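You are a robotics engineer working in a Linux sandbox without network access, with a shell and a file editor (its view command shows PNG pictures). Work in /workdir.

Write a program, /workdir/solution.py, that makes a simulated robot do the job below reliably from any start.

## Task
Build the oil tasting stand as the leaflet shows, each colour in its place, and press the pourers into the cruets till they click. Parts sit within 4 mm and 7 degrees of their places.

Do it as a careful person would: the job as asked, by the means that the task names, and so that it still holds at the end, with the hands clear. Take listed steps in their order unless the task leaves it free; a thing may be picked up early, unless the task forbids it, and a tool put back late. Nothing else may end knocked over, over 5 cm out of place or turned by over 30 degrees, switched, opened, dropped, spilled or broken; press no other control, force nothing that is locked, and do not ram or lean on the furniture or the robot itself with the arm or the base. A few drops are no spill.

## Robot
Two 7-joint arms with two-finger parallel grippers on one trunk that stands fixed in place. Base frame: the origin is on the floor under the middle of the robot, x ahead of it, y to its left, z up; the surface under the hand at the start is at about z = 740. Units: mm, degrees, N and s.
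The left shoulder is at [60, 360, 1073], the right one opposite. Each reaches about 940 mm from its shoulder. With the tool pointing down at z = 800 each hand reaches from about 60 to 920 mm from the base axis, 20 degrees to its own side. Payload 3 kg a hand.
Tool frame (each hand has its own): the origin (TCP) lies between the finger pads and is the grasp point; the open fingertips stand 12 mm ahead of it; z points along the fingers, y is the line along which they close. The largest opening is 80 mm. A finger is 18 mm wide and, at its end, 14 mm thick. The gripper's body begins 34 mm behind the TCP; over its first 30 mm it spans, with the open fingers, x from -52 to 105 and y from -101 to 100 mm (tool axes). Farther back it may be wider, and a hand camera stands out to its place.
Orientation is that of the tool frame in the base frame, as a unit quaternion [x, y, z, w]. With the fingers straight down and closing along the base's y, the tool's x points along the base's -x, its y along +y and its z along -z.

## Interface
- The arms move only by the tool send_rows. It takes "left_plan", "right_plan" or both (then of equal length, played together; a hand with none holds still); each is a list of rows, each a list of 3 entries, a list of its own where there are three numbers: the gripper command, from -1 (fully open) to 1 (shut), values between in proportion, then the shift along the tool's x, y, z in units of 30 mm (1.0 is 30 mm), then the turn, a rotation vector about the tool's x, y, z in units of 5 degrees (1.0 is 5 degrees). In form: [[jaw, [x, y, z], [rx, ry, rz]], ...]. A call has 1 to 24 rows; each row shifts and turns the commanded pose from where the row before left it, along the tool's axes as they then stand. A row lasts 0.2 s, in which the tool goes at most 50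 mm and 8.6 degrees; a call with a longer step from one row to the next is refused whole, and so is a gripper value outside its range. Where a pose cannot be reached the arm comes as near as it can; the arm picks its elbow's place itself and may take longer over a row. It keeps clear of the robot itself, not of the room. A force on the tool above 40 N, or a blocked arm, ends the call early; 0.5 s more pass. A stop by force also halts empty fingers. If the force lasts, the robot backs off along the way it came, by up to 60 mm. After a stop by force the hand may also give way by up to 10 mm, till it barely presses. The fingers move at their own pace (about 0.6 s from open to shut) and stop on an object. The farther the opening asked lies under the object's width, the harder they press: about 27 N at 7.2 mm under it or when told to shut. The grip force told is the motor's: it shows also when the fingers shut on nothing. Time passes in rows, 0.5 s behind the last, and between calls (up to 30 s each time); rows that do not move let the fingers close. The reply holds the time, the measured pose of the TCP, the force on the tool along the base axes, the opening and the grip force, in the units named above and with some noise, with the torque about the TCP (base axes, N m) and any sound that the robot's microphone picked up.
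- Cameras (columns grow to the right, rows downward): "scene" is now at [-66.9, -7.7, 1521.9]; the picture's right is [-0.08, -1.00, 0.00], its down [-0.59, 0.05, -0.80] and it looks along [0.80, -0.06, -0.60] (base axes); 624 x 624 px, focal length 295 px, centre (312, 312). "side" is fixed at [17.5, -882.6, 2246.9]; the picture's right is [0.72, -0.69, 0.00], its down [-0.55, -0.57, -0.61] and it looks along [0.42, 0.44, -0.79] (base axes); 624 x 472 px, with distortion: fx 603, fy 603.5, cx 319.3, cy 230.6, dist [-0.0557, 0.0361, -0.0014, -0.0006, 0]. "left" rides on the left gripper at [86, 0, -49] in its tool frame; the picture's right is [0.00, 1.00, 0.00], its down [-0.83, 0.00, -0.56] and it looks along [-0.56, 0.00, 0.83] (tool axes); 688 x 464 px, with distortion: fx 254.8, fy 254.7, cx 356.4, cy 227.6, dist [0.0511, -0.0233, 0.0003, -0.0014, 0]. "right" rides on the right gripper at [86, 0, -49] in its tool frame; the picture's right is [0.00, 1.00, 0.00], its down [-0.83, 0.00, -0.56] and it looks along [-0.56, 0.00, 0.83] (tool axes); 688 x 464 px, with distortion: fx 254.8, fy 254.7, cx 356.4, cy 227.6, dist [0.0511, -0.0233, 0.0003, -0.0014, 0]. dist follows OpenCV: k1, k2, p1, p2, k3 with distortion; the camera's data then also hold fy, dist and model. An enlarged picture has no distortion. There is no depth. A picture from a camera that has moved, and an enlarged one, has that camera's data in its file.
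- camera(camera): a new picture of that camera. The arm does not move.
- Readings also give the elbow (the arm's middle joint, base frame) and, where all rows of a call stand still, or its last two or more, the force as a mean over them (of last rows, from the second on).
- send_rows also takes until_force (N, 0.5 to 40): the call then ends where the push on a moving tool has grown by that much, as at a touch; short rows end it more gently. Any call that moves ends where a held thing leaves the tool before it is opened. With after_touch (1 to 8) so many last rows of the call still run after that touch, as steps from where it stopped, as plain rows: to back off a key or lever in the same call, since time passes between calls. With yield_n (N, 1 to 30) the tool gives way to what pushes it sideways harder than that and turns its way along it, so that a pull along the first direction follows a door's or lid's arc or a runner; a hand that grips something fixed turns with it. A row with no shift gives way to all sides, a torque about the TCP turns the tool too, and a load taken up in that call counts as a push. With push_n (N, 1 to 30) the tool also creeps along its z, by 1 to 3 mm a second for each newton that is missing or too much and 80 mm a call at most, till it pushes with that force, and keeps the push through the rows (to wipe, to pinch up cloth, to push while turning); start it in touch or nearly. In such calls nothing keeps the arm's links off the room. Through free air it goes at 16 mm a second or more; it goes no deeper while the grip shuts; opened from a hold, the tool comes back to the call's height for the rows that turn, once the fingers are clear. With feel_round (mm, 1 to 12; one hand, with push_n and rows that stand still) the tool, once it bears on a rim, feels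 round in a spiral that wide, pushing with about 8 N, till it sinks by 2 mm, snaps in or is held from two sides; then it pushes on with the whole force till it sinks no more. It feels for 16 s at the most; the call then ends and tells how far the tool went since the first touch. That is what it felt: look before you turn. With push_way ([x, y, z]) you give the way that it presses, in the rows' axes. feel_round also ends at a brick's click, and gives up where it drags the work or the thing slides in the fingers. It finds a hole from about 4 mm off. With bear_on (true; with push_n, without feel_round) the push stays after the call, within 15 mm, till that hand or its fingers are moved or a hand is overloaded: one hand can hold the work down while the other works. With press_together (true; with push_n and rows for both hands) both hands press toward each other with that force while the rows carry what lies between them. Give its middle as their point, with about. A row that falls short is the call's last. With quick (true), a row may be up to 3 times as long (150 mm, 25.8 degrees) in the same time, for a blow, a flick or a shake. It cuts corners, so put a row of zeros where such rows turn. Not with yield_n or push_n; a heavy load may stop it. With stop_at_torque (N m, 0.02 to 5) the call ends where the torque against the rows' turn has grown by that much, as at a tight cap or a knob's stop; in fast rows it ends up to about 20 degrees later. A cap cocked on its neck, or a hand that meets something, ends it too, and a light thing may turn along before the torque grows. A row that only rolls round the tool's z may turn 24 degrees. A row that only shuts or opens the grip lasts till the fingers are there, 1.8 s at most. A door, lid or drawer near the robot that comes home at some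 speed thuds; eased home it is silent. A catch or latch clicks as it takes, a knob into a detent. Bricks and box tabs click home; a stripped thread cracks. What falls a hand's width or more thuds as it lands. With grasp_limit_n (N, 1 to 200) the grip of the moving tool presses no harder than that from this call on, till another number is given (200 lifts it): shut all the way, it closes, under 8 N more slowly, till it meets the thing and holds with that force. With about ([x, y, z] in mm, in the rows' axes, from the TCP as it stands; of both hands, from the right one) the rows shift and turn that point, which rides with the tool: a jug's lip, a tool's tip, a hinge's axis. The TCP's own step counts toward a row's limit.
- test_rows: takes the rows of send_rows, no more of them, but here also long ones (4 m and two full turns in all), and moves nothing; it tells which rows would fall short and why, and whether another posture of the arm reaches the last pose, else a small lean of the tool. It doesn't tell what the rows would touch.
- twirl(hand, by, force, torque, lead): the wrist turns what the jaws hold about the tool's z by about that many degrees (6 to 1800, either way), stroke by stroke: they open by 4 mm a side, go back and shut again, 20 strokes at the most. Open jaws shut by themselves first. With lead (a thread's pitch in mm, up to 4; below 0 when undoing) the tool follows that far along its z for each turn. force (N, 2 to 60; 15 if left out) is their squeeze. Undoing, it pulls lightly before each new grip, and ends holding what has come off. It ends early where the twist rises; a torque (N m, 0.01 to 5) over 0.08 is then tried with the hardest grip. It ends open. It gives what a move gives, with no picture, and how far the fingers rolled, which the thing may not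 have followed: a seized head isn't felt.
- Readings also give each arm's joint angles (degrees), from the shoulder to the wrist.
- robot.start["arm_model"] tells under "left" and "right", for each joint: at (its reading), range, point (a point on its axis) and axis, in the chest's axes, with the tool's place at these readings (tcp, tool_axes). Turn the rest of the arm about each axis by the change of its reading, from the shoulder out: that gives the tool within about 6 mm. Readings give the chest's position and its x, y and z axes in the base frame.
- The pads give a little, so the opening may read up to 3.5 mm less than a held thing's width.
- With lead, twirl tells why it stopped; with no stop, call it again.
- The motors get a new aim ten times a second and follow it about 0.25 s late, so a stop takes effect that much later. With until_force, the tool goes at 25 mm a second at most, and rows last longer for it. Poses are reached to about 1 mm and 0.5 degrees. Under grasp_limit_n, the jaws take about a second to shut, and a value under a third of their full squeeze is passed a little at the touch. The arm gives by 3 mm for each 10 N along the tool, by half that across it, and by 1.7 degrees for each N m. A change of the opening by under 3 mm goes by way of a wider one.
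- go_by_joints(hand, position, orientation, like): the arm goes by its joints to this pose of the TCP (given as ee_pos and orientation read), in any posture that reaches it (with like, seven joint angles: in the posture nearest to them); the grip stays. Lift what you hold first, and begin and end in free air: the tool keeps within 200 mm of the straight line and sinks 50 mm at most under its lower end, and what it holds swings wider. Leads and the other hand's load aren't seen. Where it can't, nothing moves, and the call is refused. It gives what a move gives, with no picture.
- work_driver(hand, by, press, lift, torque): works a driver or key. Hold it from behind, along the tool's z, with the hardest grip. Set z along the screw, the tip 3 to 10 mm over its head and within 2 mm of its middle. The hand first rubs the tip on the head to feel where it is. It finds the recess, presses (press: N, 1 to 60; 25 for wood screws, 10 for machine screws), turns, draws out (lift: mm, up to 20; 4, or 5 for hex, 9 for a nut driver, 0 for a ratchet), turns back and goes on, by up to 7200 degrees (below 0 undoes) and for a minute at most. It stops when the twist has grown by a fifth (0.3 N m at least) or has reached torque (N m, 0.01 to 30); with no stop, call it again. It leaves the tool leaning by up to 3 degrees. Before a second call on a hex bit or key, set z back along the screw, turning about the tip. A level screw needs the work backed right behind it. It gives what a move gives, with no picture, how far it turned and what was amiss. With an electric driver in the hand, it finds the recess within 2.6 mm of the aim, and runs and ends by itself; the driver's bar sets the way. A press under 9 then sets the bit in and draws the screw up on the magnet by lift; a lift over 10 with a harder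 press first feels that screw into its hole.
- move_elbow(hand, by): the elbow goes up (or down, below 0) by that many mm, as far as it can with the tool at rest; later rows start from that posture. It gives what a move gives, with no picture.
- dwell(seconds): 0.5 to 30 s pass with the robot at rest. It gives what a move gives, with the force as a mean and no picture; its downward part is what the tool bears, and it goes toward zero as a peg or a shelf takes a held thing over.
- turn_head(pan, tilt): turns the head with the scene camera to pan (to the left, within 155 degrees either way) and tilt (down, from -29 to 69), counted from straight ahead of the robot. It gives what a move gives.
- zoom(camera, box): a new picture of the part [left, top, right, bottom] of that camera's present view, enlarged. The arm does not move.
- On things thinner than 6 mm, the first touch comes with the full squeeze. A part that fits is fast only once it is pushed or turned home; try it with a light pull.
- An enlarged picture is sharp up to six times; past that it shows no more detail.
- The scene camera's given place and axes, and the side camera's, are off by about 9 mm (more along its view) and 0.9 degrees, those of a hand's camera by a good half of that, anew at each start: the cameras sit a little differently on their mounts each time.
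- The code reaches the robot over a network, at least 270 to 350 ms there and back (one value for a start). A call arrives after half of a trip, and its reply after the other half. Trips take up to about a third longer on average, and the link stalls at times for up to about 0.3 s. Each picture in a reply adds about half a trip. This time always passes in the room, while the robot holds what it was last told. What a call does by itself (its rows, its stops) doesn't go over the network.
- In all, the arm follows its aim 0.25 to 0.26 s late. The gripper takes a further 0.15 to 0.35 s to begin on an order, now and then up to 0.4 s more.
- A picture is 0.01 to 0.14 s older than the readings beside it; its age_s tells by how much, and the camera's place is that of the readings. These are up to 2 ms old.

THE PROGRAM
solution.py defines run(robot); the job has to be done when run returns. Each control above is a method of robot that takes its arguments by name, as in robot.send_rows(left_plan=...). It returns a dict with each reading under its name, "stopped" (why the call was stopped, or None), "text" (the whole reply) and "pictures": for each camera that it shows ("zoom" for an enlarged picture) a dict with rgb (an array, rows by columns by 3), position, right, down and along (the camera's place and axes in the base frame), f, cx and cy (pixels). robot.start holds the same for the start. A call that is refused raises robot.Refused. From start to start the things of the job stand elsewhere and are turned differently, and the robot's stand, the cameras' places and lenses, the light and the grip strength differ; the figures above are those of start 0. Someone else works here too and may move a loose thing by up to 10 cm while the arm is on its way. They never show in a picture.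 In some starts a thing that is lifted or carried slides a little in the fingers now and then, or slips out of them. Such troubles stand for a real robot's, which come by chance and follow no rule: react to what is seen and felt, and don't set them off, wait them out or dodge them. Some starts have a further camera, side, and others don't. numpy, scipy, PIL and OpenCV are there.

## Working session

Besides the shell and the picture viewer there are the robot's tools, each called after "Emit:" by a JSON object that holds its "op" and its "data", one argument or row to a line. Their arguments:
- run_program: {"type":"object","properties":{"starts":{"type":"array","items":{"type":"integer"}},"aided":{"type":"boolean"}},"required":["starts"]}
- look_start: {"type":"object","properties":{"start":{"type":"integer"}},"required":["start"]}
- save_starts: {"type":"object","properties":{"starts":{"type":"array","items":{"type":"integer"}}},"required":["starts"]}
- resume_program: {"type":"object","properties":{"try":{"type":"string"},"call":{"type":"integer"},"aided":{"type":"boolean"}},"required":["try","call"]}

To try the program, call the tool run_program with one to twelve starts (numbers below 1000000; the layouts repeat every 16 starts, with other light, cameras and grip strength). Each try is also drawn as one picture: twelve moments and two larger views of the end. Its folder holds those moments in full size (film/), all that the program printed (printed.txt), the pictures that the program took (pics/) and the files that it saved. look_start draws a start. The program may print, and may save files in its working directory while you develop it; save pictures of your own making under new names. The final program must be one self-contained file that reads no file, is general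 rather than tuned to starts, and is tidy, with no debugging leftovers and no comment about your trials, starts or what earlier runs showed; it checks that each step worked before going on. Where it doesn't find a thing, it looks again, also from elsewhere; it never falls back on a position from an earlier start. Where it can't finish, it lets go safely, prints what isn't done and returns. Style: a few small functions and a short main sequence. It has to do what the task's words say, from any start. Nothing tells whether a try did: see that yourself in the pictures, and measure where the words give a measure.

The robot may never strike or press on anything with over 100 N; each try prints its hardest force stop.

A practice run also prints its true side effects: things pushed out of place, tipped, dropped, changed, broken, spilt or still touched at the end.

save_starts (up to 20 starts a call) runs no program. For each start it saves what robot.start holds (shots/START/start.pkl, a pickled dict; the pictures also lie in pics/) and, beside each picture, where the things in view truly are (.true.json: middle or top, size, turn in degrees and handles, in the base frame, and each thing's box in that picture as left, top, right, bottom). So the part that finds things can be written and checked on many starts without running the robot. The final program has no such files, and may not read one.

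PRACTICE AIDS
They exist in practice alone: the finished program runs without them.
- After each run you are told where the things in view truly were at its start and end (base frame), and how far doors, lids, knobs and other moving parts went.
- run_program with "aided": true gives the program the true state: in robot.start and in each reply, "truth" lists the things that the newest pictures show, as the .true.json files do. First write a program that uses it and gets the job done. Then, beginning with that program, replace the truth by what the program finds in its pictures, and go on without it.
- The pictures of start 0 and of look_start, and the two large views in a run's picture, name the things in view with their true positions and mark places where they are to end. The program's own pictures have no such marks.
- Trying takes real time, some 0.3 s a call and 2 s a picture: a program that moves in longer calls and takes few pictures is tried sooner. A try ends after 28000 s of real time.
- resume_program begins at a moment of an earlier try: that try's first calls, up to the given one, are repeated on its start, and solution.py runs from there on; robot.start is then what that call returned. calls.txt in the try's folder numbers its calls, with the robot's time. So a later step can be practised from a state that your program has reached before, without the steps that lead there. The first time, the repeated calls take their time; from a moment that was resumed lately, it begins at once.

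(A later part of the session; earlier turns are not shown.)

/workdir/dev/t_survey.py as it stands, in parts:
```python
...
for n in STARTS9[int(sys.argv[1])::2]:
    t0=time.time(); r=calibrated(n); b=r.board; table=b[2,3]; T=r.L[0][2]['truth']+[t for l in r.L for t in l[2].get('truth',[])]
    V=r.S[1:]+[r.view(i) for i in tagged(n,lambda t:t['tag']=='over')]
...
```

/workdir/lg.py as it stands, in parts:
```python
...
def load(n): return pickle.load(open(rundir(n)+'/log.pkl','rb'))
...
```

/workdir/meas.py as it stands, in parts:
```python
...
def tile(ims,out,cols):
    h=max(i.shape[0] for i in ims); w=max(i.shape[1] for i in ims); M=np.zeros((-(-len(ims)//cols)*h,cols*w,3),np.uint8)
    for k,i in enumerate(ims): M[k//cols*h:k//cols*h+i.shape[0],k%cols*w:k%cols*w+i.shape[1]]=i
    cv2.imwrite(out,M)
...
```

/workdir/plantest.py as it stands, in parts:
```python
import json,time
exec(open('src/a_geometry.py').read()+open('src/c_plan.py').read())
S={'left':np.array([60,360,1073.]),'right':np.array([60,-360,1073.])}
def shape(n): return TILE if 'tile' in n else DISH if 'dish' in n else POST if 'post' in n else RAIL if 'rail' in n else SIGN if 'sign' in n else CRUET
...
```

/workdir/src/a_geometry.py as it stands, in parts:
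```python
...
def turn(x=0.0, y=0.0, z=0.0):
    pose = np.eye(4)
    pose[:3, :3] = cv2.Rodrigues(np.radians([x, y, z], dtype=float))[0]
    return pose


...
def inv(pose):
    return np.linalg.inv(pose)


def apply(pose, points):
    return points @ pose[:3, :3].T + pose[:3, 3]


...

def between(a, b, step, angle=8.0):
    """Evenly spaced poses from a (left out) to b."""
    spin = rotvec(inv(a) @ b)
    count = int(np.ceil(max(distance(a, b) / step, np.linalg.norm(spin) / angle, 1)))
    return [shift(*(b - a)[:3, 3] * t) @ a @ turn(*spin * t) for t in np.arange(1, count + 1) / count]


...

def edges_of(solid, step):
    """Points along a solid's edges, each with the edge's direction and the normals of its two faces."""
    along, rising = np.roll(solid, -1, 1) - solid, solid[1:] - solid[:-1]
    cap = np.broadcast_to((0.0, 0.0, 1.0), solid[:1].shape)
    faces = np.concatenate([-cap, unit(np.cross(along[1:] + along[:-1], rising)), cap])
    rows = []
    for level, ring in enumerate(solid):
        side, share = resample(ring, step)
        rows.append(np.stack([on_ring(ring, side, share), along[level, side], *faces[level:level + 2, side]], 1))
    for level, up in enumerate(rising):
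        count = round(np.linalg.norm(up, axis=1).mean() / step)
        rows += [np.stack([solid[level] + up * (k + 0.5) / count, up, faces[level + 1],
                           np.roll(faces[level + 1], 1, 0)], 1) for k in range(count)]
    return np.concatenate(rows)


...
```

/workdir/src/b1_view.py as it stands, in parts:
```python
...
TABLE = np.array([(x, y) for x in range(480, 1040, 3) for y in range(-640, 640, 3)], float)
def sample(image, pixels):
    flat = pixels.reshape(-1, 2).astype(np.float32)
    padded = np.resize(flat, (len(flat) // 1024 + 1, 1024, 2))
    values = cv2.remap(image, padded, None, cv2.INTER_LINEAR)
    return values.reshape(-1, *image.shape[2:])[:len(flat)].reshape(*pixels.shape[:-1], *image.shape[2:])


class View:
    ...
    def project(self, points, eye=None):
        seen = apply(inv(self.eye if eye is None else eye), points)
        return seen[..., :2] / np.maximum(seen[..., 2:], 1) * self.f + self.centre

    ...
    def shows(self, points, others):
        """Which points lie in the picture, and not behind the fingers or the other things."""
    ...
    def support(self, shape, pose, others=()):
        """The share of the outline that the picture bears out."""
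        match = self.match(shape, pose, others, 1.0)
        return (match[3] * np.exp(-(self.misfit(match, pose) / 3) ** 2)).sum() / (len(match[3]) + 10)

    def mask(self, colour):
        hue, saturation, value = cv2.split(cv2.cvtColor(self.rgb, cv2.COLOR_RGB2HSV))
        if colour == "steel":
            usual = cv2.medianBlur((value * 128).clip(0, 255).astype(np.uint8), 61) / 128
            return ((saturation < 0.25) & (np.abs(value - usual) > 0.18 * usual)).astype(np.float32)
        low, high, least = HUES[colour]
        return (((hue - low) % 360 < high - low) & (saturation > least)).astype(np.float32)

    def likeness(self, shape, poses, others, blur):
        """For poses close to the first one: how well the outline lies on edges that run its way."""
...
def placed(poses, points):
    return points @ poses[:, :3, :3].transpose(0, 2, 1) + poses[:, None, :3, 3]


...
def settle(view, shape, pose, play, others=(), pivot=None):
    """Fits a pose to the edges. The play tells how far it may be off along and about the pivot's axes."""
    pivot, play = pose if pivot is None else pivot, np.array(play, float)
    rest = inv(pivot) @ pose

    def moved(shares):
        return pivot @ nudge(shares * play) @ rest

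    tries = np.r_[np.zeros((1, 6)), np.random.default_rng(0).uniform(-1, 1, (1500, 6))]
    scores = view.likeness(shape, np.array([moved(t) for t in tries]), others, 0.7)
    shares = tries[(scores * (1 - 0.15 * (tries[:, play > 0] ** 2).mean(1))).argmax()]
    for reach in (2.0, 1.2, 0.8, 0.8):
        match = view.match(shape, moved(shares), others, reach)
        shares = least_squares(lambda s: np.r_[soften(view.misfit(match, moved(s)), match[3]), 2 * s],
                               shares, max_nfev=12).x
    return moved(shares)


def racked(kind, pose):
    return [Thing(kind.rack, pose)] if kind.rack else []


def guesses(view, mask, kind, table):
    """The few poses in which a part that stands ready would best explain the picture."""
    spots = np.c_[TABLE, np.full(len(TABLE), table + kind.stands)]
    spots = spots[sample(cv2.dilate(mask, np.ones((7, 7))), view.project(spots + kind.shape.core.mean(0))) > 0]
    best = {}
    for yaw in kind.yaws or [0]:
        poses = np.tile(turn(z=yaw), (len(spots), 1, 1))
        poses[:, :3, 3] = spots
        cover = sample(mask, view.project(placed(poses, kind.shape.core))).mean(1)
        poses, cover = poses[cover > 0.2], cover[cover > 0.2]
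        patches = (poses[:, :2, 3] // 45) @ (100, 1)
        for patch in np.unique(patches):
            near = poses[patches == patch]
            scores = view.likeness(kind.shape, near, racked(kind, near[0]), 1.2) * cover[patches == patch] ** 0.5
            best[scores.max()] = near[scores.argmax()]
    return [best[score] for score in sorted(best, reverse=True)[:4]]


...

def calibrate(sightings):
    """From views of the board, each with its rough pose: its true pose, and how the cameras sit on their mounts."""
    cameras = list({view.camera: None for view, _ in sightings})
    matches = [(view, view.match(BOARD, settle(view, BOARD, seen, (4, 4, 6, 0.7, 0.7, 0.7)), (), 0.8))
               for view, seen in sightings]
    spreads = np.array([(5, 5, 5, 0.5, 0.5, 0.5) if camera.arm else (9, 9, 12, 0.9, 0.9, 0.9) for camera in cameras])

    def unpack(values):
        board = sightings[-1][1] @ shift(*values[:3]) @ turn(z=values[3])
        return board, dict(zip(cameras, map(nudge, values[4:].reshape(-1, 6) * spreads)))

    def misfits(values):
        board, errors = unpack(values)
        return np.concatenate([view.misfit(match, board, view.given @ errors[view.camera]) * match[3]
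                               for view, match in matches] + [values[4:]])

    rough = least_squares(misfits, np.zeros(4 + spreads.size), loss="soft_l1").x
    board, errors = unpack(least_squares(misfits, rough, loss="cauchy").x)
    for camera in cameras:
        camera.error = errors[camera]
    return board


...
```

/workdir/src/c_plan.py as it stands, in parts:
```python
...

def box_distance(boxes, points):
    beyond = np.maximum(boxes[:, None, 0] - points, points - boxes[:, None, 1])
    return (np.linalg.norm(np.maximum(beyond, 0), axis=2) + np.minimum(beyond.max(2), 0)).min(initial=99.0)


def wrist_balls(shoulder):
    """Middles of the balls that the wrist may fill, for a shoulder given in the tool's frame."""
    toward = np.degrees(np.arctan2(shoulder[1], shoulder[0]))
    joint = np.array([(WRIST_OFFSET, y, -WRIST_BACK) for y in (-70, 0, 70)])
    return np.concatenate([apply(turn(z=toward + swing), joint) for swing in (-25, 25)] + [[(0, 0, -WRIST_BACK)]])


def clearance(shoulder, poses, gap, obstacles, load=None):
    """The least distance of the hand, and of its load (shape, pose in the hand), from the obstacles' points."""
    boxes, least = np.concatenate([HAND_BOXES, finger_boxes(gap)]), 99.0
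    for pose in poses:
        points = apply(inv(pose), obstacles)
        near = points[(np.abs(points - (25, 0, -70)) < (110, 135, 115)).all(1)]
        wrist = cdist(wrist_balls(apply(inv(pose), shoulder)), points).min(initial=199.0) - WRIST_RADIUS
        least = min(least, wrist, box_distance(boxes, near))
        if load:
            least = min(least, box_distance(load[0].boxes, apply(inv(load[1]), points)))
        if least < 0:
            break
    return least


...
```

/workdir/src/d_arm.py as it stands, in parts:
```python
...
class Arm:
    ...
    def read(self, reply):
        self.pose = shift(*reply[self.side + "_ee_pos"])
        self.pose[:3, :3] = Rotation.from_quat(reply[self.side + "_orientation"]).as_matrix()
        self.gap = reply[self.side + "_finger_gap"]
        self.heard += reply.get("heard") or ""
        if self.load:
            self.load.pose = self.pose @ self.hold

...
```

View /workdir/v/a.png

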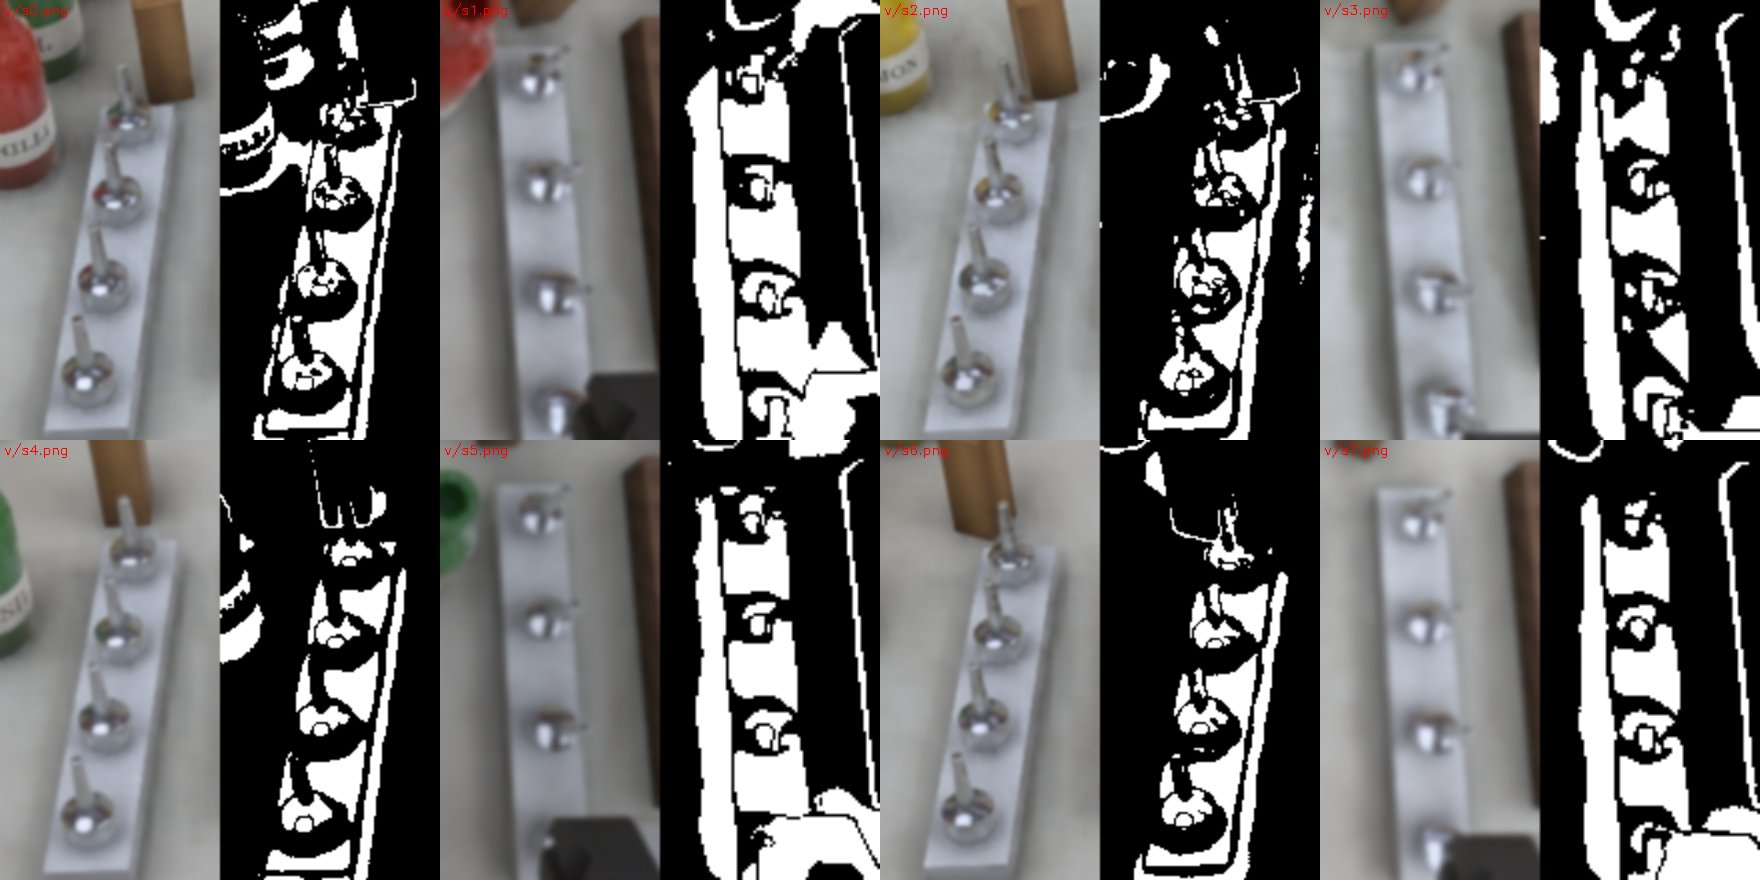

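```bash
cd /workdir && python3 - <<'E'
p='src/b1_view.py'; s=open(p).read()
s=s.replace('''            usual = cv2.medianBlur((value * 128).clip(0, 255).astype(np.uint8), 61) / 128
            return ((saturation < 0.25) & (np.abs(value - usual) > 0.18 * usual)).astype(np.float32)
''','''            glinting = cv2.blur(np.linalg.norm(self.grain[0], axis=2), (7, 7)) > 0.3
            return ((saturation < 0.25) & glinting).astype(np.float32)
''')
s=s.replace("hue, saturation, value = cv2.split(cv2.cvtColor(self.rgb, cv2.COLOR_RGB2HSV))","hue, saturation, _ = cv2.split(cv2.cvtColor(self.rgb, cv2.COLOR_RGB2HSV))")
s=s.replace('''    tries = np.r_[np.zeros((1, 6)), np.random.default_rng(0).uniform(-1, 1, (1500, 6))]
''','''    count = min(int(6 * np.prod(1 + play / (1, 1, 1, 2, 2, 2))), 3000)
    tries = np.r_[np.zeros((1, 6)), np.random.default_rng(0).uniform(-1, 1, (count, 6))]
''')
a=s.index("def guesses(view"); b=s.index("def calibrate(")
s=s[:a]+'''def showing(views, shape, pose, others):
    """The views that show a shape, and the weight of each; in all the weights come to nearly 1."""
    shares = {view: view.shows(apply(pose, shape.core), others).mean() for view in views}
    return {view: share / (sum(shares.values()) + 0.05) for view, share in shares.items() if share > 0.2}


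def guesses(masks, kind, table, others):
    """The few poses in which a part that stands ready would best explain the pictures."""
    middle = kind.shape.core.mean(0)
    spots = np.c_[TABLE, np.full(len(TABLE), table + kind.stands)]
    spots = spots[sum(sample(cv2.dilate(mask, np.ones((7, 7))), view.project(spots + middle))
                      for view, mask in masks.items()) > 0]
    for other in others:
        spots = spots[box_distances(other.shape.boxes, apply(inv(other.pose), spots + middle)) > 3]
    best = {}
    for yaw in kind.yaws or [0]:
        poses = np.tile(turn(z=yaw), (len(spots), 1, 1))
        poses[:, :3, 3] = spots
        covers = {view: sample(mask, view.project(placed(poses, kind.shape.core))).mean(1)
                  for view, mask in masks.items()}
        most = np.max(list(covers.values()), axis=0)
        patches = np.where(most > 0.3, (spots[:, :2] // 40) @ (100, 1), 0)
        for patch in np.unique(patches[patches > 0]):
            near = np.flatnonzero(patches == patch)
            near = near[np.argsort(-most[near])]
            beside = [*others, *racked(kind, poses[near[0]])]
            scores = np.zeros(len(near))
            for view, weight in showing(masks, kind.shape, poses[near[0]], beside).items():
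                scores += weight * view.likeness(kind.shape, poses[near], beside, 1.3) * covers[view][near] ** 0.5
            best[scores.max()] = poses[near[scores.argmax()]]
    return [best[score] for score in sorted(best, reverse=True)[:3]]


def judge(masks, kind, pose, others, play=3.0):
    """How plainly the pictures show a part near a pose, by its edges and its colour, and where exactly."""
    beside, fits = [*others, *racked(kind, pose)], [(0.0, pose)]
    for view, weight in showing(masks, kind.shape, pose, beside).items():
        fit = settle(view, kind.shape, pose, (play, play, 0, 0, 0, kind.yaws.step * play / 6 if kind.yaws else 0), beside)
        core = apply(fit, kind.shape.core)
        filled = sample(masks[view], view.project(core))[view.shows(core, beside)]
        fits.append((weight * view.support(kind.shape, fit, beside) * min(2 * filled.sum() / (len(filled) + 1), 1), fit))
    return sum(quality for quality, _ in fits), max(fits, key=lambda one: one[0])[1]


def find(views, part, table, others=()):
    """How plainly the pictures show a part standing ready among the others, and its pose."""
    masks = {view: view.mask(part.colour) for view in views}
    for view, twin in itertools.product(views, others):
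        for box in twin.shape.boxes if twin.colour == part.colour else []:
            corners = apply(twin.pose, np.array(list(itertools.product(*box.T))))
            cv2.fillConvexPoly(masks[view], cv2.convexHull(view.project(corners).astype(np.int32)), 0)
    found = [judge(masks, part.kind, pose, others) for pose in guesses(masks, part.kind, table, others)]
    return max(found, key=lambda one: one[0], default=(0.0, None))


'''+s[b:]
open(p,'w').write(s)
p='src/c_plan.py'; s=open(p).read()
a=s.index("def box_distance("); b=s.index("def wrist_balls")
s=s[:a]+s[b:]
s=s.replace("least = min(least, wrist, box_distance(boxes, near))","least = box_distances(boxes, near).min(initial=min(least, wrist))")
s=s.replace("least = min(least, box_distance(load[0].boxes, apply(inv(load[1]), points)))","least = box_distances(load[0].boxes, apply(inv(load[1]), points)).min(initial=least)")
open(p,'w').write(s)
p='src/a_geometry.py'; s=open(p).read()
s=s.replace('''def edges_of(''','''def box_distances(boxes, points):
    """How far each point lies from the nearest of the boxes; below 0 inside."""
    beyond = np.maximum(boxes[:, None, 0] - points, points - boxes[:, None, 1])
    return (np.linalg.norm(np.maximum(beyond, 0), axis=2) + np.minimum(beyond.max(2), 0)).min(0)


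def edges_of(''')
s=s.replace("angle=8.0","angle=7.5")
open(p,'w').write(s)
E
sed -i 's/r=calibrated(n); b=r.board/r=cached(n); b=r.board/; s/^    V=r.S.*/    V=r.V/; s/r.S\[2\]/V[1]/' dev/t_survey.py
export OMP_NUM_THREADS=1 OPENBLAS_NUM_THREADS=1; python3 dev/t_survey.py 0 > v/o0.txt 2>&1 & python3 dev/t_survey.py 1 > v/o1.txt 2>&1; wait; cat v/o0.txt v/o1.txt
```

```text
(9, 1) [718.47 -50.31 738.68   0.     0.     0.1 ] 0
    rai 0.74 0; sig 0.60 1; cru 0.49 1; cru 0.52 1; cru 0.44 1; cru 0.45 5; dis 0.53 2; dis 0.50 2; dis 0.47 3; dis 0.53 2; pos 0.70 1; pos 0.69 0; til 0.66 1; til 0.44 1; til 0.60 1; til 0.63 1; pou 0.57 3; pou 0.57 2; pou 0.60 1; pou 0.55 2; EXTRA ['pos 0.04', 'pou 0.26', 'cru 0.11', 'til 0.07', 'dis 0.00', 'dis 0.00', 'til 0.02'] 45
(9, 3) [718.33 -50.21 739.01   0.     0.    -0.03] 0
    rai 0.70 1; sig 0.62 1; cru 0.43 1; cru 0.46 1; cru 0.46 1; cru 0.55 1; dis 0.53 1; dis 0.56 1; dis 0.51 1; dis 0.51 1; pos 0.78 1; pos 0.77 2; til 0.62 2; til 0.52 1; til 0.59 1; til 0.61 1; pou 0.56 3; pou 0.56 1; pou 0.58 2; pou 0.27 535; EXTRA ['pos 0.04', 'pou 0.65', 'cru 0.11', 'til 0.00', 'dis 0.00', 'dis 0.00', 'til 0.09'] 43
(9, 7) [719.3  -50.36 738.5    0.     0.     0.03] 0
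    rai 0.78 1; sig 0.62 0; cru 0.52 1; cru 0.48 1; cru 0.35 1; cru 0.50 1; dis 0.59 2; dis 0.53 2; dis 0.46 2; dis 0.49 2; pos 0.76 2; pos 0.68 2; til 0.51 1; til 0.51 0; til 0.58 1; til 0.57 0; pou 0.61 1; pou 0.40 653; pou 0.29 230; pou 0.55 1; EXTRA ['pos 0.08', 'pou 0.28', 'cru 0.06', 'til 0.15', 'dis 0.10', 'dis 0.00', 'til 0.07'] 51
(9, 12) [719.48 -50.58 737.98   0.     0.     0.06] 0
    rai 0.72 1; sig 0.60 1; cru 0.42 1; cru 0.40 1; cru 0.47 2; cru 0.57 1; dis 0.62 2; dis 0.53 3; dis 0.46 3; dis 0.49 3; pos 0.74 1; pos 0.68 2; til 0.54 1; til 0.63 1; til 0.57 1; til 0.61 1; pou 0.62 2; pou 0.62 1; pou 0.59 1; pou 0.53 1; EXTRA ['pos 0.06', 'pou 0.44', 'cru 0.10', 'til 0.05', 'dis 0.00', 'dis 0.00', 'til 0.06'] 39
(9, 18) [719.29 -50.85 738.37   0.     0.    -0.26] 0
    rai 0.77 1; sig 0.58 2; cru 0.44 4; cru 0.45 3; cru 0.45 4; cru 0.50 4; dis 0.55 2; dis 0.50 2; dis 0.45 2; dis 0.47 1; pos 0.68 3; pos 0.68 3; til 0.49 2; til 0.54 1; til 0.59 1; til 0.60 2; pou 0.58 1; pou 0.54 1; pou 0.54 2; pou 0.48 652; EXTRA ['pos 0.05', 'pou 0.47', 'cru 0.11', 'til 0.20', 'dis 0.00', 'dis 0.00', 'til 0.04'] 44
(9, 21) [718.77 -50.06 738.65   0.     0.     0.14] 0
    rai 0.81 0; sig 0.65 1; cru 0.47 1; cru 0.46 1; cru 0.55 1; cru 0.50 0; dis 0.60 2; dis 0.54 2; dis 0.47 2; dis 0.56 2; pos 0.76 1; pos 0.74 2; til 0.62 1; til 0.51 0; til 0.60 1; til 0.62 0; pou 0.67 1; pou 0.59 2; pou 0.54 3; pou 0.32 649; EXTRA ['pos 0.05', 'pou 0.31', 'cru 0.10', 'til 0.09', 'dis 0.04', 'dis 0.00', 'til 0.07'] 43
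(9, 41) [718.56 -50.28 738.53   0.     0.     0.1 ] 0
    rai 0.82 2; sig 0.62 0; cru 0.54 2; cru 0.47 1; cru 0.50 1; cru 0.52 1; dis 0.71 2; dis 0.58 2; dis 0.46 2; dis 0.53 2; pos 0.72 2; pos 0.72 1; til 0.48 1; til 0.38 1; til 0.61 1; til 0.58 1; pou 0.55 2; pou 0.63 1; pou 0.54 8; pou 0.55 2; EXTRA ['pos 0.06', 'pou 0.34', 'cru 0.05', 'til 0.16', 'dis 0.08', 'dis 0.00', 'til 0.01'] 40
(9, 46) [719.72 -50.59 738.08   0.     0.    -0.08] 0
    rai 0.81 1; sig 0.60 1; cru 0.43 2; cru 0.44 5; cru 0.48 2; cru 0.46 1; dis 0.57 2; dis 0.51 2; dis 0.47 3; dis 0.52 3; pos 0.70 2; pos 0.70 1; til 0.61 0; til 0.47 1; til 0.61 0; til 0.61 1; pou 0.61 1; pou 0.55 0; pou 0.55 0; pou 0.52 1; EXTRA ['pos 0.07', 'pou 0.28', 'cru 0.11', 'til 0.02', 'dis 0.00', 'dis 0.00', 'til 0.10'] 38
```

```bash
cd /workdir && python3 - <<'E'
p='src/b1_view.py'; s=open(p).read()
s=s.replace('''    for other in others:
        spots = spots[box_distances(other.shape.boxes, apply(inv(other.pose), spots + middle)) > 3]
''','''    for other, z in itertools.product(others, (3 - kind.stands, middle[2])):
        if other.shape is not kind.rack:
            spots = spots[box_distances(other.shape.boxes, apply(inv(other.pose), spots + (0, 0, z))) > 8]
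''')
s=s.replace("reverse=True)[:3]]","reverse=True)[:6]]")
open(p,'w').write(s)
E
sed -i 's/line+=f. {kind.name\[:3\]} {q:.2f} {e:.0f};.; /line+=f" {kind.name[:3]} {q:.2f} {e:.0f};"+(str(p[:2,3].round()) if e>7 else ""); /' dev/t_survey.py
export OMP_NUM_THREADS=1 OPENBLAS_NUM_THREADS=1; python3 dev/t_survey.py 0 > v/o0.txt 2>&1 & python3 dev/t_survey.py 1 > v/o1.txt 2>&1; wait; cat v/o0.txt v/o1.txt | grep -o "pou .*"
```

```text
pou 0.60 1; pou 0.57 3; pou 0.57 2; pou 0.55 2; EXTRA ['pos 0.06', 'pou 0.25', 'cru 0.11', 'til 0.10', 'dis 0.00', 'dis 0.00', 'til 0.02'] 48
pou 0.65 0; pou 0.58 2; pou 0.56 3; pou 0.56 1; EXTRA ['pos 0.08', 'pou 0.27', 'cru 0.11', 'til 0.00', 'dis 0.00', 'dis 0.00', 'til 0.00'] 46
pou 0.61 1; pou 0.55 1; pou 0.54 2; pou 0.48 8;[603. 188.] EXTRA ['pos 0.08', 'pou 0.28', 'cru 0.06', 'til 0.15', 'dis 0.10', 'dis 0.00', 'til 0.01'] 48
pou 0.62 1; pou 0.62 2; pou 0.59 1; pou 0.53 1; EXTRA ['pos 0.00', 'pou 0.27', 'cru 0.10', 'til 0.05', 'dis 0.00', 'dis 0.00', 'til 0.16'] 49
pou 0.58 1; pou 0.54 1; pou 0.54 2; pou 0.47 6; EXTRA ['pos 0.05', 'pou 0.24', 'cru 0.11', 'til 0.20', 'dis 0.00', 'dis 0.00', 'til 0.04'] 46
pou 0.67 1; pou 0.59 2; pou 0.54 3; pou 0.31 536;[ 838. -343.] EXTRA ['pos 0.06', 'pou 0.49', 'cru 0.10', 'til 0.09', 'dis 0.04', 'dis 0.00', 'til 0.07'] 47
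pou 0.63 1; pou 0.55 2; pou 0.55 2; pou 0.54 8;[773. 194.] EXTRA ['pos 0.06', 'pou 0.32', 'cru 0.08', 'til 0.16', 'dis 0.08', 'dis 0.00', 'til 0.01'] 46
pou 0.61 1; pou 0.55 0; pou 0.55 0; pou 0.52 1; EXTRA ['pos 0.04', 'pou 0.31', 'cru 0.11', 'til 0.10', 'dis 0.00', 'dis 0.00', 'til 0.10'] 47
```

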